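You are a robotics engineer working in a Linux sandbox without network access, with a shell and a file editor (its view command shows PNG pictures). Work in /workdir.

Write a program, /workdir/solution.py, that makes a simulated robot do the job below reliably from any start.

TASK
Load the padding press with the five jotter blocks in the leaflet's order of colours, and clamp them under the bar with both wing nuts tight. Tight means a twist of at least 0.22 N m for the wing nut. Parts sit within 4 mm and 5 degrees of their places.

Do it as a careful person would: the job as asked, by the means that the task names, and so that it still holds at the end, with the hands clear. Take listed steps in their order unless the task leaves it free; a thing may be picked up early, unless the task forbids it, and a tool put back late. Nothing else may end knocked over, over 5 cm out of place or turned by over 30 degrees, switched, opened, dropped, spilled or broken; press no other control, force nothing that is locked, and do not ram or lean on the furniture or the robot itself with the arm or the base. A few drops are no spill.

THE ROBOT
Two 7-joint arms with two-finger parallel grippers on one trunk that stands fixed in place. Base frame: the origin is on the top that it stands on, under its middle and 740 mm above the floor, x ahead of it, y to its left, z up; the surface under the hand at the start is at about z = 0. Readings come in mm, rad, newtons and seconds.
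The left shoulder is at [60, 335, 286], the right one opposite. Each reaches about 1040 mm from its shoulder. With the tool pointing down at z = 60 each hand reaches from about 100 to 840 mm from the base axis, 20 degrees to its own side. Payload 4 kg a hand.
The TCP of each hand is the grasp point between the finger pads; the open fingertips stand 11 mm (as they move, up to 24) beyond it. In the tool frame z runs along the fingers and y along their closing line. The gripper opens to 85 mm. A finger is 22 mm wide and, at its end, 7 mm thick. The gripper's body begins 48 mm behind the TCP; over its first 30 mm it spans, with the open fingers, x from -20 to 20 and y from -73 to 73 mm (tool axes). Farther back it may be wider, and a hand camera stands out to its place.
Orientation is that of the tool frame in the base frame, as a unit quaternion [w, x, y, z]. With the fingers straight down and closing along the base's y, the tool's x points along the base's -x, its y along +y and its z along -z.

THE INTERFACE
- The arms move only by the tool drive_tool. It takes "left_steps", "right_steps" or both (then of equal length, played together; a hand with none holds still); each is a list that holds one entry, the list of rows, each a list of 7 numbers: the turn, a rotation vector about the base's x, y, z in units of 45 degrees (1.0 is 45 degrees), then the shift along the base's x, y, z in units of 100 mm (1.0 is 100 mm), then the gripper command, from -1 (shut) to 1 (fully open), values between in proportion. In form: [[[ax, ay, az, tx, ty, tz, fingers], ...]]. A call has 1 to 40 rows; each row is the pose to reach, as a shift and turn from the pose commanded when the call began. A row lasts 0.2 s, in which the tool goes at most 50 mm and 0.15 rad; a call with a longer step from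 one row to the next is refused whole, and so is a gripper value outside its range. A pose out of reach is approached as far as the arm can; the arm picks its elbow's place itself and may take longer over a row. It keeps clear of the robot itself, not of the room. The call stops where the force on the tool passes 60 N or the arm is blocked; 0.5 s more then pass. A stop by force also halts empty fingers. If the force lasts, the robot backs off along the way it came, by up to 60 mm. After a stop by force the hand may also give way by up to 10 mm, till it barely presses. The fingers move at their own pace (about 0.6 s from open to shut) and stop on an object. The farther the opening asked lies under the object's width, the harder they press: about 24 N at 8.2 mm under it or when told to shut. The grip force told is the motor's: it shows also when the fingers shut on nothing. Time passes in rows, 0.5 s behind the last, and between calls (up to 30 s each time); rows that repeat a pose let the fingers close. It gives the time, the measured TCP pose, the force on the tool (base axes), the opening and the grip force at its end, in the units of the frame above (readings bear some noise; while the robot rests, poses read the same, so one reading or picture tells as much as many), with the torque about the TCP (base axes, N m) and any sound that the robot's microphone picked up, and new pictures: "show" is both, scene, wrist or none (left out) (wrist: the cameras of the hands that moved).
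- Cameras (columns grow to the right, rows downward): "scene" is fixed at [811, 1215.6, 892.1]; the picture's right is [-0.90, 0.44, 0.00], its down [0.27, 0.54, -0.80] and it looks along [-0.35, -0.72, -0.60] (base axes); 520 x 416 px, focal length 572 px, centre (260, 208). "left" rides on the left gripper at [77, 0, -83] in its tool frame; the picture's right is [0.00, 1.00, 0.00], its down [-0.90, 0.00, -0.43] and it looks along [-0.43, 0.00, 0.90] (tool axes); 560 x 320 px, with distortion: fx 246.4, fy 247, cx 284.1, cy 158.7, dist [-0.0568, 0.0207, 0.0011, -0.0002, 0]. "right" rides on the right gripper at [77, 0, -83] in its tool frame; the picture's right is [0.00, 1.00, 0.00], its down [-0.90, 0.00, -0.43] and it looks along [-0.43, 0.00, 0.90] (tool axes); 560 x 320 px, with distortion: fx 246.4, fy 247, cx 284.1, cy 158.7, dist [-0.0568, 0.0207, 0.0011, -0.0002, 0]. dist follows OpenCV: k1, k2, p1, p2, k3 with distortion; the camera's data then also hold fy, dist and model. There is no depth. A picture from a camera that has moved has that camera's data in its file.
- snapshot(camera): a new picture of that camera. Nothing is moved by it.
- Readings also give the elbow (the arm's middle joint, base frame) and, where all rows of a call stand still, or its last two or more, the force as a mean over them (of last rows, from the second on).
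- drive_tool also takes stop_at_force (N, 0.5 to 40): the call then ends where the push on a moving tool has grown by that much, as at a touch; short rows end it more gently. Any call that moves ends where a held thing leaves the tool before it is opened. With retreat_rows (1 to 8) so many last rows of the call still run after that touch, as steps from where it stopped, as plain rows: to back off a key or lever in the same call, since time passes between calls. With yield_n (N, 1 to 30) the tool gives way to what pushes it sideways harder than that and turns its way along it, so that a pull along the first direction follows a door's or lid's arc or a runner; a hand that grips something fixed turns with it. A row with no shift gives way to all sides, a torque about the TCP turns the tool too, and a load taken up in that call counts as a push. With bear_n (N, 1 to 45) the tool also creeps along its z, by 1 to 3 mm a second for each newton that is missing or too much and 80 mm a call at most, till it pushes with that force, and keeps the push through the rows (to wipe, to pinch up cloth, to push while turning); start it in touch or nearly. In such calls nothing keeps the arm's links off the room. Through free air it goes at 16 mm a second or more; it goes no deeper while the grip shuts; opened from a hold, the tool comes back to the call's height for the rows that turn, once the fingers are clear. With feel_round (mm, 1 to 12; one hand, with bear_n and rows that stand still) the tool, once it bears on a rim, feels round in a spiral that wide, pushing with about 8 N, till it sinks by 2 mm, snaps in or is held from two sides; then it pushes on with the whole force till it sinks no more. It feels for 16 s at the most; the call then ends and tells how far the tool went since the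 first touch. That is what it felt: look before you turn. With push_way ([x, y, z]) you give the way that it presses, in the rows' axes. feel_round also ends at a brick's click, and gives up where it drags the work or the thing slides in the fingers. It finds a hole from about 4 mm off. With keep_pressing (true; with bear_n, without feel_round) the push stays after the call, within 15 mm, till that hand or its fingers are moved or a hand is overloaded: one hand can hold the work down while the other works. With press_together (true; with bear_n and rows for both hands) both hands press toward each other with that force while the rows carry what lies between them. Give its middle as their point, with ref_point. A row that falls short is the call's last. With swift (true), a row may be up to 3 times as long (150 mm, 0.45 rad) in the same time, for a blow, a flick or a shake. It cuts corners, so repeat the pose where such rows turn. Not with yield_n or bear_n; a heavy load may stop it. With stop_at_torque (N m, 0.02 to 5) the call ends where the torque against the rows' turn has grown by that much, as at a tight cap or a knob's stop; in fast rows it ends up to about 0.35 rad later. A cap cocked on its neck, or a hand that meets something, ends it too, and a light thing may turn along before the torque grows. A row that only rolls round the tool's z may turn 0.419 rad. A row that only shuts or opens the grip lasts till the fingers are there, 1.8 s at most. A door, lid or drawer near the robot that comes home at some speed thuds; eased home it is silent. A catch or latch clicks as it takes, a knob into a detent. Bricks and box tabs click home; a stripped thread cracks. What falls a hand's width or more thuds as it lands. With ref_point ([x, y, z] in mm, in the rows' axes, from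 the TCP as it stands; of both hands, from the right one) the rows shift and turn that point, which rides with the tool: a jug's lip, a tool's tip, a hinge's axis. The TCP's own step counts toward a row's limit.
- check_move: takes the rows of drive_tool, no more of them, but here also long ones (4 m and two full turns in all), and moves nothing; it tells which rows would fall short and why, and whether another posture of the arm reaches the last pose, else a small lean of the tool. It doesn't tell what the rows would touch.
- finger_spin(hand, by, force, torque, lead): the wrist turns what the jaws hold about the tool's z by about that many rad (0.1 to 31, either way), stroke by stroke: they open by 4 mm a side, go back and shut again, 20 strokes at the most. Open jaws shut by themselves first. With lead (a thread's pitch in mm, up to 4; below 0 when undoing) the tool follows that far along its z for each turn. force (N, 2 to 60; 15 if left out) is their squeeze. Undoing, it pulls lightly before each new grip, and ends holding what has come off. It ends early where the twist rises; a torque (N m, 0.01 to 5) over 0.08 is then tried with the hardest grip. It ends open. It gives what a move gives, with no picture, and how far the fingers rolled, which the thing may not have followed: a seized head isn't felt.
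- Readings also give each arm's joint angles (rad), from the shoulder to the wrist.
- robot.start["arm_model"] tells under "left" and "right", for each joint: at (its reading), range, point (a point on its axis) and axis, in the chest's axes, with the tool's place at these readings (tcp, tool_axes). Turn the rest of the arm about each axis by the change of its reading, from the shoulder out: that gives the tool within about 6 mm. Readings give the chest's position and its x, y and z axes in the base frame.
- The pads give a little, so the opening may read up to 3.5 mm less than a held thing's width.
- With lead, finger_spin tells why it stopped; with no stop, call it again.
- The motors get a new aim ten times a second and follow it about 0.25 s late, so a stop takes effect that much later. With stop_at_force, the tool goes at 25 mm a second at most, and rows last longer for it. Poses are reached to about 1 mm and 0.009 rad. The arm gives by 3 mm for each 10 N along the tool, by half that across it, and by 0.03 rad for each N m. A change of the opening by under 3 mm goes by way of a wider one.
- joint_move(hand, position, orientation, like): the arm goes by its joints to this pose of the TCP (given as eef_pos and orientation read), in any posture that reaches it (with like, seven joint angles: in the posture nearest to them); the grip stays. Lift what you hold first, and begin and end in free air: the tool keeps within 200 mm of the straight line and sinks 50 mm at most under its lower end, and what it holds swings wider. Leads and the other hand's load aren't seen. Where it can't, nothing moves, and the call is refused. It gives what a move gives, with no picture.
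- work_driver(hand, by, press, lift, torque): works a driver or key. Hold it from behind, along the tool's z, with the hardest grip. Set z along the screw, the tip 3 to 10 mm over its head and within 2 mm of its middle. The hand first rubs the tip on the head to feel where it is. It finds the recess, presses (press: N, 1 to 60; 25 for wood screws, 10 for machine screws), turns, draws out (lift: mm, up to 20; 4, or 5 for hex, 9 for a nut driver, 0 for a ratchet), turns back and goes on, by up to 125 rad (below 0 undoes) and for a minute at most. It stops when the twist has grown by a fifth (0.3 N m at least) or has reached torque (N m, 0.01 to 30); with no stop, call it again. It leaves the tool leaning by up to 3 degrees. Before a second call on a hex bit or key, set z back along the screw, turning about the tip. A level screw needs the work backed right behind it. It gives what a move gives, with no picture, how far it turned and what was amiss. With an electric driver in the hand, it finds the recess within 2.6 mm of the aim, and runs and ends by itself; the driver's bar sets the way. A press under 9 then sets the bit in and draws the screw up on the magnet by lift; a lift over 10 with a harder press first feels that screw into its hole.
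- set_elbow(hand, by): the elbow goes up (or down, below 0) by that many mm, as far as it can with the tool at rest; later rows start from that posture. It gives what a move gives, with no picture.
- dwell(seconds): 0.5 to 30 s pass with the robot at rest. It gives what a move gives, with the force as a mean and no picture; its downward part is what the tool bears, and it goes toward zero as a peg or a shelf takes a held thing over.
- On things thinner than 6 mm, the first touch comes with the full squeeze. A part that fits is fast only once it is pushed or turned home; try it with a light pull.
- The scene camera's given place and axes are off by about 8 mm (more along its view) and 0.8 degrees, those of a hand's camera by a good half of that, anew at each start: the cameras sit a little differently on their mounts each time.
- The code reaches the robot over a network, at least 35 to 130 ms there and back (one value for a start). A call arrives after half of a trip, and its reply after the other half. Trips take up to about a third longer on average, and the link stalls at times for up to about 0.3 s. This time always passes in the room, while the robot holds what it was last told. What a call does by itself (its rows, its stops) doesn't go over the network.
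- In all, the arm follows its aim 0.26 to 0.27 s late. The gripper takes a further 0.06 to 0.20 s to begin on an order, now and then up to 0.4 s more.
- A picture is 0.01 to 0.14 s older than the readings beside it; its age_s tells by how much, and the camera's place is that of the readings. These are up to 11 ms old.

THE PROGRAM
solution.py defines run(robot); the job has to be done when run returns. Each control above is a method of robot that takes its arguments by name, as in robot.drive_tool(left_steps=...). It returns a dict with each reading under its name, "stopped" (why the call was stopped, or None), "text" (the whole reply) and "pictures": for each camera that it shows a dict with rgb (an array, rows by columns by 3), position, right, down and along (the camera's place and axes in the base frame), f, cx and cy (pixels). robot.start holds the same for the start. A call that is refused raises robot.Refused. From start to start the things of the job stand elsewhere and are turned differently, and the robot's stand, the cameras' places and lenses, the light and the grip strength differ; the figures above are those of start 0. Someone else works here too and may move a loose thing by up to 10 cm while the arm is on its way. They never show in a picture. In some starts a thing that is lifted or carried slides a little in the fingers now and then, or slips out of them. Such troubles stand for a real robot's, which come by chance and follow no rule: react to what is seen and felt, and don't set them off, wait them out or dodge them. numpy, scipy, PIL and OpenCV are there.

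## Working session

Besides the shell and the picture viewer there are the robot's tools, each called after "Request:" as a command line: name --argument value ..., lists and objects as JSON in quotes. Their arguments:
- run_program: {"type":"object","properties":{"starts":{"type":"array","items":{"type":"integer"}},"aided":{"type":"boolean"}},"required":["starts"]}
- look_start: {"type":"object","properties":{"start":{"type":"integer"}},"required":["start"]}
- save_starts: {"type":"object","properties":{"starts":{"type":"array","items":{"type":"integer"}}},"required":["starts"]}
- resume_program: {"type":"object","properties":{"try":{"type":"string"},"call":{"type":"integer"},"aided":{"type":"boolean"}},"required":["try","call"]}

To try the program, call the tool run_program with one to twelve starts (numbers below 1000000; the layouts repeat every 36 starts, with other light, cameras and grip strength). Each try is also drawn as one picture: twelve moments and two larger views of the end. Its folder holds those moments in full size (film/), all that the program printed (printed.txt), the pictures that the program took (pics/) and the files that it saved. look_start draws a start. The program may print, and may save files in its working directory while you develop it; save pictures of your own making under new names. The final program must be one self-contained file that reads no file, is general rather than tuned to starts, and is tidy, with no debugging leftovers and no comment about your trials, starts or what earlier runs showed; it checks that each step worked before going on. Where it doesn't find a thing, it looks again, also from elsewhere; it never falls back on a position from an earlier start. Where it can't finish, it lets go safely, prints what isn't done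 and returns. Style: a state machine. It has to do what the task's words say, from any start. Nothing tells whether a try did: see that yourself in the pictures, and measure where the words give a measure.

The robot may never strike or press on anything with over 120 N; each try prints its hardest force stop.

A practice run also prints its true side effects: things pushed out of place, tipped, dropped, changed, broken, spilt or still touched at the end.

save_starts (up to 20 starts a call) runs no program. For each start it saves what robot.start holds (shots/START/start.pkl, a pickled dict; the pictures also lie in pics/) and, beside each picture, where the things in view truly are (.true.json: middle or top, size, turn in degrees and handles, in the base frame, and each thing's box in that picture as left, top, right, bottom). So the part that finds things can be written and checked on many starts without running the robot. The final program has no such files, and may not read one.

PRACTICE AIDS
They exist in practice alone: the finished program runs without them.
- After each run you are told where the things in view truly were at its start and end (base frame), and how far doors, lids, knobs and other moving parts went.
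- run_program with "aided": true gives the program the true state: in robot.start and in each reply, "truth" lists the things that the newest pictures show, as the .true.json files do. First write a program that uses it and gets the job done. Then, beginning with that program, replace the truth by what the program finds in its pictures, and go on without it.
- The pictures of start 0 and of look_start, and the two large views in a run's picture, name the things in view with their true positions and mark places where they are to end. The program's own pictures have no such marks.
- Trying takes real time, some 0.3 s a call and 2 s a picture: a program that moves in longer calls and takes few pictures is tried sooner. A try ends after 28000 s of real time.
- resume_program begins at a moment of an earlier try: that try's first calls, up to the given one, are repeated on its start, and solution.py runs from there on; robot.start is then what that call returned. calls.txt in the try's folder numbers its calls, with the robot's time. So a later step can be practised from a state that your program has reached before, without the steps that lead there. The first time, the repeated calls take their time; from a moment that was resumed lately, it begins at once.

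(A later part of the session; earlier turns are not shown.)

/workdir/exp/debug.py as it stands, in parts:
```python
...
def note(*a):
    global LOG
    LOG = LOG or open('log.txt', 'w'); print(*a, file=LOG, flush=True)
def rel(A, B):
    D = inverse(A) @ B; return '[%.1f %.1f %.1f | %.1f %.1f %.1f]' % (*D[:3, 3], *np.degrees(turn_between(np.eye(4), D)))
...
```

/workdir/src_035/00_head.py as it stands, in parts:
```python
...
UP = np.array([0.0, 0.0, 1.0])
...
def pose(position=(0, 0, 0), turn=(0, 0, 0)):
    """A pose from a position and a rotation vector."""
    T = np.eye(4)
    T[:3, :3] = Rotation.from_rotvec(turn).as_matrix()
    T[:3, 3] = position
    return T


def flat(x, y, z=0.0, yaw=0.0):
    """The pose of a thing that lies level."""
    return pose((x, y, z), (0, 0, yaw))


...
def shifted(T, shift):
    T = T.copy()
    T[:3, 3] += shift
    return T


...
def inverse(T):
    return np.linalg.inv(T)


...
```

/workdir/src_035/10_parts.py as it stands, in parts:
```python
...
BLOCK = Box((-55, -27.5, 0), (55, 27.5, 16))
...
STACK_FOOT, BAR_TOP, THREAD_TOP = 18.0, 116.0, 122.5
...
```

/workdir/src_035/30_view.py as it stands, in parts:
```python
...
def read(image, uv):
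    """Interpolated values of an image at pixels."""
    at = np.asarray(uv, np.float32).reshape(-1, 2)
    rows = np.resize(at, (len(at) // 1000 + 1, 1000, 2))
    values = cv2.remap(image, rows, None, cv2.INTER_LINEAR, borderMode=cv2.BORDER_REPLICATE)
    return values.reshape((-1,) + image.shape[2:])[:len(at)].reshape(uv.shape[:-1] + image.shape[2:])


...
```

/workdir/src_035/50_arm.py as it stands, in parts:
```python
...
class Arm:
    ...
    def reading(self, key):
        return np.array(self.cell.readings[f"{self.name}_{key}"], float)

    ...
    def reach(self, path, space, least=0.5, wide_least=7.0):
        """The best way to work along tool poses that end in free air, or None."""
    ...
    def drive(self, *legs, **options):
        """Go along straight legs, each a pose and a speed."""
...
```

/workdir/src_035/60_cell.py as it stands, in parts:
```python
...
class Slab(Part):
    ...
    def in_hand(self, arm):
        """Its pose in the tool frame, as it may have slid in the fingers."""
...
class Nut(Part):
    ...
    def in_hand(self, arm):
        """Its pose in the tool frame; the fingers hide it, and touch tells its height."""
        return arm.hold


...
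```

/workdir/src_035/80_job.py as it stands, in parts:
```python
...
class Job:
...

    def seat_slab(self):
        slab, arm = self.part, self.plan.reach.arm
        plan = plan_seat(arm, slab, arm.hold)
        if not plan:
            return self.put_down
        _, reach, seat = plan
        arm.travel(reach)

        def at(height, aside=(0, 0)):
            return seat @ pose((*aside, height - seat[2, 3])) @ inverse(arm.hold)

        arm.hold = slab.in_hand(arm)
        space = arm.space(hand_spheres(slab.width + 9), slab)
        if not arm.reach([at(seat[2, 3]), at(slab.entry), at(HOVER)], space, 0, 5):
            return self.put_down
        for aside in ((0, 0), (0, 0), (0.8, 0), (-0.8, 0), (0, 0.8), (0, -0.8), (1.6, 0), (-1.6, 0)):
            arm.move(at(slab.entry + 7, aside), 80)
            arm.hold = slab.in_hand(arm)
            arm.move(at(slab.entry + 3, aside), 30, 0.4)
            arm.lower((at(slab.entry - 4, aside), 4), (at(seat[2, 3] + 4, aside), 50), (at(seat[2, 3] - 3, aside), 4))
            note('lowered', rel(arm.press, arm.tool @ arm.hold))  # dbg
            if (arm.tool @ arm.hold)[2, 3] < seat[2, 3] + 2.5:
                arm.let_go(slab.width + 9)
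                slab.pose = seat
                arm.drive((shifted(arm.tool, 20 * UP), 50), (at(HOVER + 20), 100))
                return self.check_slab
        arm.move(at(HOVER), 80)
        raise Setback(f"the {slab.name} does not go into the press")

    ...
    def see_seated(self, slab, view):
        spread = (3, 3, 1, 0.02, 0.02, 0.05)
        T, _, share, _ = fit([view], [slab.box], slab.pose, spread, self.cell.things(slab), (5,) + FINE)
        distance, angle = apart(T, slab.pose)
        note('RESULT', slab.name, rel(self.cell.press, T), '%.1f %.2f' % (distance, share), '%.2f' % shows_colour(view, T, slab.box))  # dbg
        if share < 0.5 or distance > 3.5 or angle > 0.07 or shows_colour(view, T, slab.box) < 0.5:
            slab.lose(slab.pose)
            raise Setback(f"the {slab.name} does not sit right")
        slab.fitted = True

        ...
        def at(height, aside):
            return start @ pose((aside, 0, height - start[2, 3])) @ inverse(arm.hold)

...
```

```bash
cd /workdir; cat src/70_plan.py | sed -n 60,179p; cat src/50_arm.py
```

```text
            track.append(np.where(alive[:, None], Q, track[-1]) if track else Q)
        for k in np.flatnonzero(turned > 0.5):
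            postures = np.array(track)[:, k]
            top = arm.chain.settle(postures[0], path[-1])[0]
            cost = (4 * (angle - turned[k]) + (60 - room[k]) / 25 + 0.12 * norm(top[0] - arm.joints)
                    + 0.5 * abs(postures[len(postures) // 2, 2]) + 0.3 * swing[k] + 0.2 * abs(postures[:, 6].mean()))
            if space.clearance(top)[0] > 7:
                options.append(Turn(cost, Reach(cost, arm, path, np.vstack([postures[::-1], top])), turned[k]))
    return cheapest(options)


def plan_stroke(cell, nut, arms):
    """The best turn of a nut on its stud, and by how much the hand starts ahead of its wings; or None.

    The pads have play on the wings, so a hand that is short of room can begin where that play ends.
    """
    options = []
    for arm, lead in itertools.product(arms, (0, 0.25, 0.5)):
        yaws = yaw_of(nut.pose) - lead + np.array([0, np.pi])
        turn = plan_turn(arm, nut, nut.stud, nut.pose[2, 3], yaws, np.pi)
        options.append(turn and (turn.cost + 3 * lead + 1.5 * (arm is not cell.busy), turn, lead))
    return cheapest(options)


def fitters(cell, part):
    """The arms and grasps with which a part can be fitted to the press, and what each costs."""
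    found = []
    for arm in cell.arms:
        for rank, grasp in enumerate(part.FITTING_GRASPS):
            if isinstance(part, Slab):
                plan = plan_seat(arm, part, inverse(part.tool_for(grasp)))
            else:
                plan = cheapest(plan_turn(arm, part, stud, THREAD_TOP, np.radians(range(0, 360, 60)), np.pi)
                                for stud in cell.free_studs())
            if plan:
                found.append((plan[0] + 0.5 * rank, arm, grasp))
    return found


def plan_pick(part, T, choices, enough):
    """The best pick of a part at T among the first few choices that work; each is a cost, an arm and a grasp."""
    space_for, options = functools.cache(lambda arm, *hand: arm.space(hand_spheres(*hand), part)), {}
    trials = itertools.product(sorted(choices, key=first), LEEWAYS, (0, 1))
    for (extra, arm, grasp), (cramped, gape, berth), end in trials:
        key, opening = (arm, grasp, end), round(part.spans(grasp)[1] + gape)
        if key in options or key in part.failed or arm in part.failed:
            continue
        space, tool = space_for(arm, opening, berth), ENDS[end] @ part.tool_for(grasp)
        path = way_up(T @ tool, part.astray)
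        reach = path[0][2, 2] < -0.3 and arm.reach(path, space)
        if reach and box_gaps(placed(path[-1] @ inverse(tool), part.box.spheres()), space.things) > 0:
            cost = extra + reach.cost + cramped + 0.5 * (arm.cell.busy is arm.other)
            options[key] = Pick(cost, reach, tool, opening, key)
            if len(options) >= enough:
                break
    return cheapest(options.values())


def room_around(cell, part, shapes):
    """For some places of a part's spheres, the gap to other things, with a berth round the robot and the room."""
    feet = np.vstack([MAST] + [pedestal(arm.chain) for arm in cell.arms])
    wide = np.minimum(box_gaps(shapes, cell.room()), gaps(shapes, feet))
    return np.minimum(box_gaps(shapes, cell.things(part)), wide - 20)


def plan_drag(cell, slab):
    """A reach that sets the fingertips on a slab and draws it away from what hems it in, or None."""
    shifts, spheres = circle(70, 0, 16)[:, 0], slab.box.spheres()
    stages = [np.array([placed(shifted(slab.pose, share * shift), spheres) for shift in shifts])
              for share in (0.1, 0.3, 1)]
    room = sum(room_around(cell, slab, shapes).clip(max=40) for shapes in stages) + cell.rng.uniform(0, 8, len(shifts))
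    spaces = {arm: arm.space(hand_spheres(DRAG_GAPE, 6), slab) for arm in cell.arms}
    for k, lean, along in itertools.product(np.argsort(-room)[:3], (0, 0.3, -0.3, 0.6), (0, -0.5, 0.5)):
        above = apply(slab.pose, slab.box.middle + (along * slab.box.half[0], 0, 0)) + 100 * UP
        top = above + UP * (11 * abs(np.sin(lean)) - depths([(slab.pose, slab.box)], above, -UP[None]).min())
        tools = [pointing_down(top, yaw, lean) @ pose(-fingertip(DRAG_GAPE) * UP)
                 for yaw in np.radians(range(0, 360, 45))]
        reach = cheapest(arm.reach(way_up(shifted(tool, shifts[k]), True)[::-1] + way_up(tool, True), spaces[arm])
                         for arm in cell.arms for tool in tools)
        if reach:
            return reach
    return None


def free_spots(arm, choices):
    """Level poses on the bench with room for the held part, each with its cost; the best first."""
    cell = arm.cell
    lays = [flat(*spot, yaw) for spot in apply(cell.press, grid(range(-500, 501, 50), range(-200, 300, 45), [0]))
            for yaw in np.radians(range(0, 360, 45))]
    spots, shapes = np.array(lays)[:, :3, 3], np.array([placed(T, arm.held.box.spheres()[::3]) for T in lays])
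    room = room_around(cell, arm.held, shapes) - 40
    off_range = {each: np.maximum(np.abs(norm((spots - each.chain.shoulder)[:, :2]) - 470) - 150, 0)
                 for each in cell.arms}
    rank = (norm(spots - arm.tool[:3, 3]) + 0.5 * norm(spots - cell.press[:3, 3]) - 2 * np.minimum(room, 50)
            - 3 * np.minimum(cell.inland(spots), arm.held.INLAND)
            + 3 * off_range[arm] + 5 * np.min([off_range[each] + 30 * (each is not arm) for _, each, _ in choices], 0))
    return [(rank[k] / 300, lays[k]) for k in np.argsort(rank + cell.rng.uniform(0, 60, len(rank))) if room[k] > 0]


def plan_put_down(arm, choices):
    """A reach that lays the held part, as upright as it can, where it can be taken on; and its pose there."""
    part, hand = arm.held, hand_spheres(arm.width + GAPE)
    spots, space = free_spots(arm, choices)[:400], arm.space(hand)
    for roll in sorted(0.15 * np.arange(-14, 15), key=abs):
        tool, rest = part.lying(roll) @ inverse(arm.hold), part.lying(part.roll_of(part.lying(roll)))
        if tool[2, 2] > -0.35 or box_gaps(placed(tool, hand), [(np.eye(4), LEVEL)]) < (0 if roll else -3):
            continue
        fallen = [(cost, each, grasp) for cost, grasp in part.grasps(rest) for each in arm.cell.arms]
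        options = []
        for cost, lay in spots:
            reach = arm.reach(way_up(lay @ tool), space, -3, 15)
            onward = reach and plan_pick(part, lay @ rest, fallen if part.roll_of(rest) else choices, 1)
            if onward:
                brink = max(part.INLAND - arm.cell.inland(reach.path[-1][:3, 3]), 0) / 40
                options.append((cost + reach.cost + 1.5 * onward.cost + brink, reach, lay @ part.lying(roll)))
            if len(options) == 10:
                break
        if options:
            return cheapest(options)[1:]
    raise Setback(f"there is no free spot for the {part.name}")


# ---------------------------------------------------------------- moving an arm

class Setback(Exception):
    """A step did not work; the state machine takes stock and tries again."""


# Tool poses that an arm can pass one after another, its postures there, and how awkward that is.
Reach = collections.namedtuple("Reach", "cost arm path postures")


class Arm:
    """One arm with its gripper and camera."""

    def __init__(self, cell, name):
        self.cell, self.name = cell, name
        start = cell.robot.start
        self.chain = Chain(start["arm_model"][name], np.array(start["chest position"], float))
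        self.lens = start["pictures"][name]
        self.mount = inverse(self.tool) @ told_pose(self.lens)
        self.opening = 85.0
        self.press = None    # the press's pose as this arm's calibrated camera has it
        self.held = None     # the part in the fingers
        self.hold = None     # its pose in the tool frame
        self.span = None     # the least width that it may have between the pads

    def reading(self, key):
        return np.array(self.cell.readings[f"{self.name}_{key}"], float)

    @property
    def other(self):
        return next(arm for arm in self.cell.arms if arm is not self)

    @property
    def tool(self):
        turn = Rotation.from_quat(np.roll(self.reading("orientation"), -1)).as_rotvec()
        return pose(self.reading("eef_pos"), turn)

    @property
    def joints(self):
        return self.reading("joint angles")

    @property
    def width(self):
        return float(self.reading("grip_width"))

    def hand(self):
        load = placed(self.hold, self.held.box.spheres()) if self.held else np.zeros((0, 4))
        return np.vstack([hand_spheres(self.width), load])

    def spheres(self):
        return np.vstack([pedestal(self.chain), arm_spheres(self.chain, self.joints, hand_spheres(self.width))[0]])

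    def space(self, hand=None, without=None, other_aside=True):
        """This arm's room, as it is once the other arm has made way or as it is now."""
        other = self.other.chain
        column = np.vstack([pedestal(other), beads(other.shoulder, other.shoulder + 420 * UP, 62, 7)])
        parts = np.vstack([MAST, column if other_aside else self.other.spheres()])
        things = self.cell.things(without) + [(np.eye(4), LEVEL)]
        return Space(self.chain, self.hand() if hand is None else hand, parts, self.cell.room(), things)

    def reach(self, path, space, least=0.5, wide_least=7.0):
        """The best way to work along tool poses that end in free air, or None."""
        hands = np.array([placed(T, space.hand) for T in path])
        if box_gaps(hands, space.things).min() < least or gaps(hands, space.robot_parts).min() < wide_least:
            return None
        Q, swing = self.chain.postures(path[0])
        good, room, slack, postures = True, np.inf, np.inf, []
        for T in path if len(Q) else ():
            Q, settled = self.chain.settle(Q, T, 3)
            wide, close = space.gaps(Q)
            good = good & settled & (wide >= wide_least) & (close >= least)
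            room, slack = np.minimum(room, wide), np.minimum(slack, self.chain.slack(Q))
            postures.append(Q)
        if not len(Q) or not good.any():
            return None
        cost = (1.5 * swing ** 2 + 0.5 * (Q[:, 1] * self.chain.signs[1] < -0.7) + np.maximum(40 - room, 0) / 20
                + 4 * np.maximum(0.25 - slack, 0) + 0.12 * norm(Q - self.joints))
        best = np.where(good, cost, np.inf).argmin()
        return Reach(cost[best], self, path, np.array(postures)[:, best])

    def command(self, control, **arguments):
        """Run a control that moves this arm; tells whether it ran to its end."""
        before = self.tool
        try:
            reply = self.cell.call(control, **arguments)
        except self.cell.robot.Refused as refusal:
            self.chain.refused += [np.array(arguments["like"])] if "like" in arguments else []
            raise Setback(f"a move was refused: {refusal}") from None
        if self.held and self.width < self.span - 7:
            part, self.held = self.held, None
            part.lose(0.3 * before + 0.7 * self.tool)
            raise Setback(f"the {part.name} slipped out of the fingers")
        return not reply["stopped"]

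    def play(self, steps, **options):
        """Play steps, each a turn and a shift from the present pose."""
        fingers = self.opening / 42.5 - 1
        rows = [[*(4 / np.pi * np.asarray(turn)), *(np.asarray(shift) / 100), fingers] for turn, shift in steps]
        return self.command("drive_tool", **{f"{self.name}_steps": [np.array(rows).tolist()]}, **options)

    def drive(self, *legs, **options):
        """Go along straight legs, each a pose and a speed."""
        steps, start, last = [], self.tool, self.tool
        for T, speed in legs:
            turn, shift = turn_between(last, T), T[:3, 3] - last[:3, 3]
            count = int(max(norm(shift) / (0.2 * speed), norm(turn) / 0.1)) + 1
            for share in np.arange(1, count + 1) / count:
                steps.append((turn_between(start, pose(turn=share * turn) @ last),
                              last[:3, 3] + share * shift - start[:3, 3]))
            last = T
        return self.play(steps, **options)

    def move(self, T, speed=100, within=3.0):
        """Go straight to a pose in free air."""
        for _ in range(3):
            if not self.drive((T, speed)):
                raise Setback(f"the {self.name} hand was stopped on its way")
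            distance, angle = apart(self.tool, T)
            if distance < within and angle < within / 80:
                return
        if distance > 3 or angle > 0.04:
            raise Setback(f"the {self.name} hand falls short of its aim")

    def lower(self, *legs, force=3.0):
        """Go down along legs till something is touched; a stop with nothing borne is passed over."""
        idle = self.reading("ft_force")
        for _ in range(3):
            legs = [leg for leg in legs[:-1] if leg[0][2, 3] < self.tool[2, 3]] + [legs[-1]]
            if self.drive(*legs, stop_at_force=force) or norm(self.reading("ft_force") - idle) > 0.6 * force:
                return

    def roll(self, angle, sink=0.0, step=0.25, **options):
        """Turn clockwise, as seen from above, and sink along with it."""
        shares = np.linspace(0, 1, int(abs(angle) / step) + 2)[1:]
        return self.play([(-share * angle * UP, -share * sink * UP) for share in shares], **options)

    def twist(self, count):
        """The torque that the resting hand bears against a clockwise turn, as a mean of some readings."""
        return np.mean([self.cell.call("dwell", seconds=0.5)[f"{self.name}_moment"][2] for _ in range(count)])

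    def grip(self, opening):
        self.opening = float(np.clip(opening, 0, 85))
        self.play([(np.zeros(3), np.zeros(3))])

    def let_go(self, opening):
        self.held = None
        self.grip(opening)

    def travel(self, reach):
        """Go by a planned way to the free end of a reach, with the other arm out of the way."""
        goal, rng, zone = reach.postures[-1], self.cell.rng, self.held and (self.cell.press, CARRY_ZONE)
        way = self.space().route(self.joints, goal, rng, zone)
        if way and self.claim(np.vstack([between([self.joints] + way, 0.2), reach.postures])):
            way = self.space(other_aside=False).route(self.joints, goal, rng, zone)
        if not way:
            raise Setback(f"the {self.name} arm finds no way")
        self.cell.busy = self
        self.follow(way, reach.path[-1])

    def claim(self, postures):
        """Have the other arm keep clear of some postures; tells whether it had to move."""
        needed = arm_spheres(self.chain, postures, self.hand()).reshape(-1, 4)
        in_the_way = gaps(needed, arm_spheres(self.other.chain, self.other.joints, self.other.hand())[0, 2:]) < 35
        if in_the_way:
            self.other.make_way(needed)
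        return in_the_way

    def make_way(self, needed):
        """Fold the arm and turn it away from some spheres, and from the press."""
        roll = np.clip(self.joints[6], -2.8, 2.8)
        Q = np.array([self.chain.folded(turn, lean, roll)
                      for turn in np.radians(range(-165, 166, 15)) for lean in (0.1, -0.2, -0.55)])
        space, spheres = self.space(other_aside=False), arm_spheres(self.chain, Q, self.hand())[:, 2:]
        above_press = beads(self.cell.press[:3, 3], self.cell.press[:3, 3] + 600 * UP, 130, 6)
        merit = (np.minimum(gaps(spheres, needed), 120) + 0.25 * np.minimum(gaps(spheres, above_press), 200)
                 - 8 * norm(Q - self.joints))
        clear = (space.clearance(Q) > 25) & (self.chain.slack(Q) > 0.08)
        for k in [k for k in np.argsort(-merit) if clear[k]][:6]:
            way = space.route(self.joints, Q[k], self.cell.rng)
            if way:
                return self.follow(way, self.chain.tool_at(Q[k]))
        raise Setback(f"the {self.name} arm cannot make way")

    def follow(self, way, T):
        """Pass some postures in joint moves short enough to stay near the planned way."""
        for start, end in zip([self.joints] + way, way):
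            self.chain.trail.insert(0, start)
            count = int(np.abs(end - start)[:6].max() / 1.0) + 1
            for k, q in enumerate(np.linspace(start, end, count + 1)[1:], 1):
                target = T if end is way[-1] and k == count else self.chain.tool_at(q)
                quaternion = np.roll(Rotation.from_matrix(target[:3, :3]).as_quat(), 1)
                if not self.command("joint_move", hand=self.name, position=target[:3, 3].tolist(),
                                    orientation=quaternion.tolist(), like=q.tolist()):
                    raise Setback(f"the {self.name} arm was stopped on its way")

    def camera_at(self, T):
        """The camera as it would be with the tool at T."""
        camera = Camera(self.lens, T @ self.mount)
        hand = placed(T, hand_spheres(self.width))
        camera.hide(np.vstack([hand, MAST, pedestal(self.chain), pedestal(self.other.chain)]))
        return camera

    def aimed_at(self, point, distance, yaw, lean):
        """The tool pose that shows a point at a distance, a little above the picture's middle."""
        T = pointing_down((0, 0, 0), yaw, lean)
        camera = T @ self.mount
        return shifted(T, point - distance * camera[:3, :3] @ unit(np.array([0, -0.13, 1])) - camera[:3, 3])

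    def look(self):
        picture = self.cell.picture(self.name)
        return self.cell.view_of(picture, self.tool @ self.mount, 0.02 if self.press is None else 0.008)
```

```bash
cd /workdir; sed -n 1,45p src/70_plan.py; grep -n "\.seat\b" src/*.py; python3 - <<'E'
import glob,re,numpy as np
R=[];L=[]
for f in sorted(glob.glob('runs/03[235]_start*/log.txt')):
    low=None
    for l in open(f):
        if l.startswith('lowered'): low=[float(x) for x in re.findall(r'-?\d+\.\d',l)]
        if l.startswith('RESULT') and low:
            v=[float(x) for x in re.findall(r'-?\d+\.\d+',l)]
            R.append(('bar' in l,*v[:3],v[6],*low[:3])); low=None
R=np.array(R,float); np.set_printoptions(precision=2,suppress=True)
for b in (0,1):
    r=R[R[:,0]==b]; print('bar' if b else 'block',len(r))
    for n,c in (('x',r[:,1]),('y',r[:,2]),('dist',r[:,4]),('low x',r[:,5]),('low y',r[:,6]),('y-lowy',r[:,2]-r[:,6])): print('  ',n,np.percentile(c,[0,2,16,50,84,98,100]))
E
```

```text
# ---------------------------------------------------------------- planning grasps

ENDS = (np.eye(4), flat(0, 0, 0, np.pi))
GAPE = 14.0             # how much wider than a part the fingers open
LEEWAYS = ((0, GAPE, 6), (1.7, GAPE / 2, 6), (3, GAPE / 2, 0))    # the cost of a gape and a berth round the hand
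DRAG_GAPE = 20.0        # the opening with which the fingertips draw a slab along
HOVER = 150.0           # the height of a part's underside as it comes over the press
NUT_GRIP, NUT_GAPE = 25.7, 52.0    # the TCP's height over a nut's underside; an opening that clears its wings

# A way to pick a part up: the reach, the tool's pose in the part's frame, the opening, and arm, grasp and end.
Pick = collections.namedtuple("Pick", "cost reach tool opening key")
# A turn of the hand about a stud: the reach down to its start, and how far it can go.
Turn = collections.namedtuple("Turn", "cost reach angle")


def cheapest(options):
    return min((option for option in options if option), key=first, default=None)


def way_up(T, plumb=False):
    """The way off from a grasp: up along the pads, then back along the fingers or plumb to above the press."""
    low = shifted(T, 35 * unit(UP - T[2, 1] * T[:3, 1]))
    back = max(HOVER + 30 - low[2, 3], 40) * UP if plumb else -75 * T[:3, 2]
    return [T, low, shifted(low, back / 2), shifted(low, back)]


def plan_seat(arm, slab, hold):
    """The reach that seats a slab held in a certain way, and its pose then; or None."""
    space = arm.space(hand_spheres(slab.width + 9), slab)
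    heights = np.linspace(0, HOVER - slab.seat[2, 3], 5)
    options = []
    for end in ENDS:
        seat = arm.press @ slab.seat @ end
        reach = arm.reach([shifted(seat @ inverse(hold), height * UP) for height in heights], space)
        options.append(reach and (reach.cost, reach, seat))
    return cheapest(options)


def over_stud(arm, stud, height, yaw):
    """The tool pose that grips a nut whose underside is at a height on a stud."""
    return pointing_down(apply(arm.press, (stud, 0, height + NUT_GRIP)), yaw)


src/60_cell.py:76:        self.seat = flat(0, 0 if box.holes else -0.7, STACK_FOOT + level * BLOCK.high[2])
src/70_plan.py:32:    heights = np.linspace(0, HOVER - slab.seat[2, 3], 5)
src/70_plan.py:35:        seat = arm.press @ slab.seat @ end
block 180
   x [-1.9  -1.3  -0.6   0.05  0.74  1.34  1.9 ]
   y [-2.4  -1.6  -1.2  -0.7  -0.1   0.64  1.  ]
   dist [0.1 0.2 0.4 0.8 1.2 1.8 2.2]
   low x [-1.2  -0.94 -0.5   0.    0.5   1.    1.1 ]
   low y [-1.8  -1.54 -1.2  -0.7  -0.2   0.6   1.  ]
   y-lowy [-1.2  -0.7  -0.2   0.    0.3   0.64  1.4 ]
bar 36
   x [-1.1  -1.03 -0.3   0.1   1.    1.49  1.7 ]
   y [-0.9  -0.76 -0.4   0.    0.64  1.5   1.5 ]
   dist [0.3  0.37 0.8  1.1  1.44 2.12 2.4 ]
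   low x [-0.9  -0.83 -0.3   0.1   0.4   1.05  1.4 ]
   low y [-0.8  -0.73 -0.54  0.05  0.48  0.99  1.2 ]
   y-lowy [-0.4  -0.33 -0.2   0.1   0.3   0.78  1.2 ]
```

```bash
cd /workdir; for s in 73 55 49; do echo $s; grep -h 'STROKE\|== turn_nut' runs/035_start$s/log.txt | cut -c1-140 | tail -9; done; for s in 73 76 47 48 49 50 51 52 53 54 55 78; do echo -n "$s:$(grep -c '== turn_nut' runs/035_start$s/log.txt) "; done
```

```text
73
STROKE -80.0 h 115.09 done 0.97 twist 0.42 lead 0.00/3.1 w 18.5 [0.43 0.48] 0.48:-0.07 0.54:0.13 0.60:0.19 0.65:0.15 0.71:0.19 0.75:0.23 0.8
== turn_nut  call 463  t 900 wing nut
STROKE 80.0 h 114.79 done 1.04 twist 0.20 lead 0.00/1.1 w 17.4 [] 0.30:-0.02 0.37:0.05 0.43:0.12 0.49:0.28 0.53:0.35 0.56:0.27 0.60:0.39 0.6
== turn_nut  call 514  t 950 wing nut
STROKE -80.0 h 115.09 done 0.55 twist 0.42 lead 0.00/3.1 w 17.9 [] 0.31:-0.05 0.37:0.07 0.44:0.26 0.47:0.28 0.52:0.38 0.53:0.48 0.55:0.72 he
== turn_nut  call 552  t 993 wing nut
STROKE 80.0 h 114.76 done 0.65 twist 0.42 lead 0.25/3.1 w 18.0 [] 0.05:-0.05 0.12:0.09 0.18:0.24 0.23:0.25 0.26:0.34 0.29:0.46 0.31:0.40 0.3
== turn_nut  call 651  t 1099 wing nut
STROKE -80.0 h 115.09 done 0.56 twist 0.42 lead 0.00/3.1 w 18.1 [] 0.30:-0.05 0.37:0.01 0.44:0.16 0.49:0.34 0.52:0.37 0.55:0.48 0.56:0.50 he
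55
STROKE 80.0 h 116.33 done 3.14 twist 0.00 lead 0.00/3.1 w 16.6 []
STROKE 80.0 h 115.70 done 3.14 twist 0.00 lead 0.00/3.1 w 16.9 []
STROKE 80.0 h 115.08 done 3.14 twist 0.00 lead 0.00/3.1 w 16.8 []
STROKE 80.0 h 114.45 done 3.14 twist 0.00 lead 0.00/3.1 w 16.6 []
STROKE 80.0 h 113.84 done 3.08 twist 0.20 lead 0.00/3.1 w 18.3 [2.95 3.03] 3.03:0.04
== turn_nut  call 512  t 1114 wing nut
STROKE -80.0 h 113.81 done 0.81 twist 0.42 lead 0.00/3.1 w 17.6 [] 0.30:-0.09 0.37:0.11 0.42:0.17 0.48:0.19 0.52:0.40 0.55:0.52 0.57:0.30 0.
== turn_nut  call 593  t 1209 wing nut
STROKE 80.0 h 113.84 done 0.57 twist 0.42 lead 0.00/3.1 w 18.0 [] 0.30:-0.07 0.37:0.05 0.43:0.17 0.48:0.22 0.53:0.27 0.57:0.47 held 0.42
49
STROKE -80.0 h 115.43 done 0.97 twist 0.20 lead 0.00/3.1 w 18.4 [0.89 0.97]
== turn_nut  call 435  t 907 wing nut
STROKE 80.0 h 116.27 done 3.14 twist 0.00 lead 0.00/3.1 w 18.0 []
STROKE 80.0 h 115.65 done 3.14 twist 0.00 lead 0.00/3.1 w 18.2 []
STROKE 80.0 h 115.06 done 2.96 twist 0.42 lead 0.00/3.1 w 17.2 [2.13 2.2 ] 2.20:-0.05 2.27:0.19 2.31:0.31 2.34:0.22 2.39:0.24 2.44:0.21 2.48
== turn_nut  call 506  t 1014 wing nut
STROKE -80.0 h 115.09 done 1.72 twist 0.42 lead 0.00/3.1 w 17.1 [] 0.30:0.02 0.37:0.09 0.43:0.26 0.46:0.26 0.51:0.35 0.53:0.32 0.57:0.39 0.5
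== turn_nut  call 750  t 1292 wing nut
STROKE 80.0 h 115.06 done 0.50 twist 0.42 lead 0.00/3.1 w 17.4 [] 0.30:0.02 0.37:0.11 0.42:0.23 0.47:0.41 0.49:0.45 0.50:0.50 held 0.37
73:7 76:6 47:5 48:5 49:5 50:5 51:4 52:5 53:5 54:6 55:5 78:7 
```

```bash
cd /workdir; python3 - <<'E'
import re
def sub(f,a,b):
    s=open(f).read(); assert s.count(a)==1,(f,a); open(f,'w').write(s.replace(a,b))
sub('src/60_cell.py','''        self.seat = flat(0, 0 if box.holes else -0.7, STACK_FOOT + level * BLOCK.high[2])
        self.entry = entry    # the height at which it meets the guides or the studs
''','''        self.seat = flat(0, 0, STACK_FOOT + level * BLOCK.high[2])
        self.entry = entry                        # the height at which it meets the guides or the studs
        self.berth = 0.0 if box.holes else 0.8    # how wide of the guides it goes in
''')
sub('src/80_job.py','''    def seat_slab(self):
        slab, arm''','''    def seat_slab(self):
        """Lower the held slab into the press; a block is then jogged up to the guides."""
        slab, arm''')
sub('src/80_job.py','''            return seat @ pose((*aside, height - seat[2, 3])) @ inverse(arm.hold)

        arm.hold = slab.in_hand(arm)
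        space''','''            shift = arm.press[:3, :3] @ (aside[0], aside[1] - slab.berth, height - seat[2, 3])
            return shifted(seat, shift) @ inverse(arm.hold)

        arm.hold = slab.in_hand(arm)
        space''')
sub('src/80_job.py','''            if (arm.tool @ arm.hold)[2, 3] < seat[2, 3] + 2.5:
                arm.let_go''','''            reached = (arm.tool @ arm.hold)[2, 3]
            if reached < seat[2, 3] + 2.5:
                if slab.berth:
                    arm.drive((at(reached, (aside[0], 2 * slab.berth)), 4))
                    note('jogged', rel(arm.press, arm.tool @ arm.hold), arm.press[:3, :3].T @ arm.reading('ft_force'))  # dbg
                arm.let_go''')
sub('src/80_job.py','distance > 3.5 or angle > 0.07','distance > 3 or angle > 0.07')
sub('src/70_plan.py','''        reach = arm.reach([shifted(seat @ inverse(hold), height * UP) for height in heights], space)
''','''        reach = arm.reach([shifted(seat @ inverse(hold), height * UP) for height in heights], space)
''')
E
tools/build.sh exp/debug.py; rm -rf src_036; cp -r src src_036; sed -n 175,345p src/60_cell.py
```

```text
2397 solution.py

class Cell:
    """The robot and what it knows of the things around it."""

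    def __init__(self, robot):
        self.robot, self.readings = robot, robot.start
        self.rng = np.random.default_rng(0)
        self.arms = [Arm(self, name) for name in HANDS]
        self.busy = None    # the arm that travelled last
        self.press = self.leaflet = None
        self.slabs, self.nuts = [], [Nut(), Nut()]
        self.promise = np.exp(-(norm(SPOTS / (480, 260, np.inf))) ** 2)    # of finding a part at each spot
        self.decoys = []    # places where something only looked like a nut

    @property
    def parts(self):
        return self.slabs + self.nuts

    def call(self, control, **arguments):
        self.readings = getattr(self.robot, control)(**arguments)
        return self.readings

    def picture(self, camera):
        return self.robot.snapshot(camera=camera)["pictures"][camera]

    def view_of(self, picture, T=None, error=0.025):
        view = View(picture, told_pose(picture) if T is None else T, error)
        view.hide(np.vstack([MAST] + [arm.spheres() for arm in self.arms]))
        return view

    def scene(self):
        return self.view_of(self.picture("scene"))

    def room(self):
        """The solids that the arms give a wide berth."""
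        if self.press is None:
            return []
        return [(self.press, wall) for wall in WALLS] + (self.easel() or [(self.press, LEAFLET_ZONE)])

    def easel(self):
        return [] if self.leaflet is None else [(self.leaflet @ SHEET_POSE, SHEET), (self.leaflet, LEAFLET_FOOT)]

    def things(self, without=None):
        """The solids that the hands may come close to."""
        press = [] if self.press is None else [(self.press, box) for box in PRESS]
        return press + [(part.pose, part.box) for part in self.parts if part.pose is not None and part is not without]

    def clutter(self, view, parts):
        """The press, the leaflet and some parts, grown by as much as a view may misplace them."""
        solids = [(self.press, box) for box in PRESS]
        solids += [(part.pose, part.box) for part in parts if part.pose is not None]
        return ([(T, box.grown(view.error * apart(T, view.pose)[0])) for T, box in solids]
                + [(T, box.grown(8 + view.error * apart(T, view.pose)[0])) for T, box in self.easel()])

    def fitted(self):
        return [part for part in self.parts if part.fitted]

    def free_studs(self):
        return [stud for stud in (-STUD_X, STUD_X) if all(nut.stud != stud for nut in self.nuts if nut.fitted)]

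    def inland(self, points):
        """How far inside the bench's edges some points lie."""
        local = apply(inverse(self.press), points)[..., :2]
        return np.minimum(local - BENCH.low[:2], BENCH.high[:2] - local).min(-1)

    def on_bench(self, T):
        return self.inland(T[:3, 3]) > -20

    def expect(self, near, spread, weight):
        self.promise += weight * np.exp(-0.5 * (norm((apply(self.press, SPOTS) - near)[:, :2]) / spread) ** 2)

    def searches(self, camera):
        """For each spot, the chance that a camera would show a nut there."""
        spots = apply(self.press, SPOTS)
        distances = norm(spots - camera.eye)
        close = distances < 390
        close[close] = camera.sees(spots[close], self.things() + self.easel(), 14)
        return close * np.interp(distances, (250, 390), (0.88, 0.65))

    def notice(self, view):
        """Take note of the loose parts in a view."""
        self.notice_slabs(view)
        self.promise *= 1 - self.searches(view)
        self.notice_nuts(view)
        note('known', *['%s(%d %d %d|%d)' % (p.name[:2], *p.pose[:2, 3], np.degrees(yaw_of(p.pose)), min(p.error, 99)) for p in self.parts if p.pose is not None and not p.fitted])  # dbg

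    def notice_slabs(self, view):
        solids = self.clutter(view, self.fitted())
        for slab in self.slabs:
            if slab.fitted or any(arm.held is slab for arm in self.arms):
                continue
            if slab.pose is not None and not slab.astray:
                if shows_colour(view.without(solids), slab.pose, slab.box, unseen=1) < 0.1:
                    slab.pose, slab.error = None, np.inf
            T, score = find_slab(view, slab.box, solids)
            slab.error *= 1.1
            if score > 0.5 and self.on_bench(T):
                error = view.error * apart(T, view.pose)[0] / score ** 2
                if slab.astray:
                    self.expect(T[:3, 3], 40, 6.0)
                elif error < slab.error:
                    slab.seen_at(T, error)

    def notice_nuts(self, view):
        loose = [nut for nut in self.nuts if not nut.fitted and all(arm.held is not nut for arm in self.arms)]
        for T, hub, wings in find_nuts(view, self.clutter(view, self.slabs + self.fitted())) if loose else ():
            distance = apart(T, view.pose)[0]
            if hub < 0.45 or not self.on_bench(T) or any(apart(T, decoy)[0] < 12 for decoy in self.decoys):
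                continue
            known = [nut for nut in loose if nut.pose is not None and apart(nut.pose, T)[0] < 25]
            nut = (known or [nut for nut in loose if nut.pose is None] or [None])[0]
            if hub + wings > 0.9 and distance < 440 and nut and not nut.astray and view.error * distance < nut.error:
                nut.seen_at(T, view.error * distance)
            elif not known:
                self.expect(T[:3, 3], 25, 2.0 * hub)

    def notice_on_stud(self, view, nut):
        """Take a missing nut as set on, if a view shows it on a stud."""
        height = THREAD_TOP if nut.stud is None else min(nut.last[2], THREAD_TOP)
        for stud in self.free_studs() if all(slab.fitted for slab in self.slabs) else ():
            place = apply(self.press, (stud, 0, height))
            T, hub, wings = fit_nut([view], flat(*place), (3, 3, 0))
            if hub + wings > 0.95:
                nut.pose, nut.stud, nut.fitted, nut.astray, nut.twist = flat(*place, yaw_of(T)), stud, True, False, 0.0

    def look_around(self, aims, gain, earlier=(), arms=None):
        """A view from the most gainful of some aims (point, distance, yaw, lean), away from earlier views."""
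        options, found = [], []
        for arm in arms or self.arms:
            for T in (arm.aimed_at(*aim) for aim in aims):
                if 225 < norm(T[:3, 3] - arm.chain.hand * T[:3, 2] - arm.chain.shoulder) < 720:
                    camera = arm.camera_at(T)
                    novelty = np.prod([1 - 0.8 * np.exp(-norm(camera.eye - view.eye) / 110) for view in earlier])
                    options.append((gain(camera) * novelty * (0.75 if self.busy is arm.other else 1), arm, T))
        options.sort(key=first, reverse=True)
        spaces = {arm: arm.space() for arm in self.arms}
        for worth, arm, T in options:
            if worth <= 0 or len(found) == 10:
                break
            reach = arm.reach([T], spaces[arm], 30, 20)
            if reach:
                found.append((0.15 * reach.cost - worth / options[0][0] + self.rng.uniform(0, 0.02), reach))
        for _, reach in sorted(found, key=first)[:3]:
            try:
                reach.arm.travel(reach)
                return reach.arm.look()
            except Setback as setback:
                print(f"Another viewpoint is tried, as {setback}.")
        raise Setback("no viewpoint can be reached")

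    def look_at(self, part, T, earlier=()):
        """A close view of a part at T."""
        aims = [(apply(T, part.box.middle), distance, yaw, lean) for distance in (220, 290)
                for lean in (-0.2, 0, 0.3) for yaw in np.radians(range(0, 360, 30))]
        outline = apply(T, part.box.grown(15).corners())
        outline[:, 2] = np.maximum(outline[:, 2], apply(T, part.box.middle)[2])

        def gain(camera):
            shown = camera.sees(outline, self.things(part)).mean()
            return shown / norm(camera.eye - T[:3, 3]) * self.rng.uniform(0.9, 1)

        return self.look_around(aims, gain, earlier)

    def look_for_parts(self, earlier=()):
        """A view of where a missing part is most likely to be."""
        yaws = np.radians(range(0, 360, 45))
        centres = grid(range(-540, 541, 120), (-220, -100, 20, 140, 260), [0])
        nearby = np.exp(-0.5 * (norm(centres[:, None] - SPOTS) / 110) ** 2) @ self.promise
        chosen = apply(self.press, centres[np.argsort(-nearby * self.rng.uniform(0.3, 1, len(centres)))[:10]])
        aims = [(centre, distance, yaw, 0.25)
                for centre in [*chosen, self.press[:3, 3]] for yaw in yaws for distance in (270, 340)]
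```

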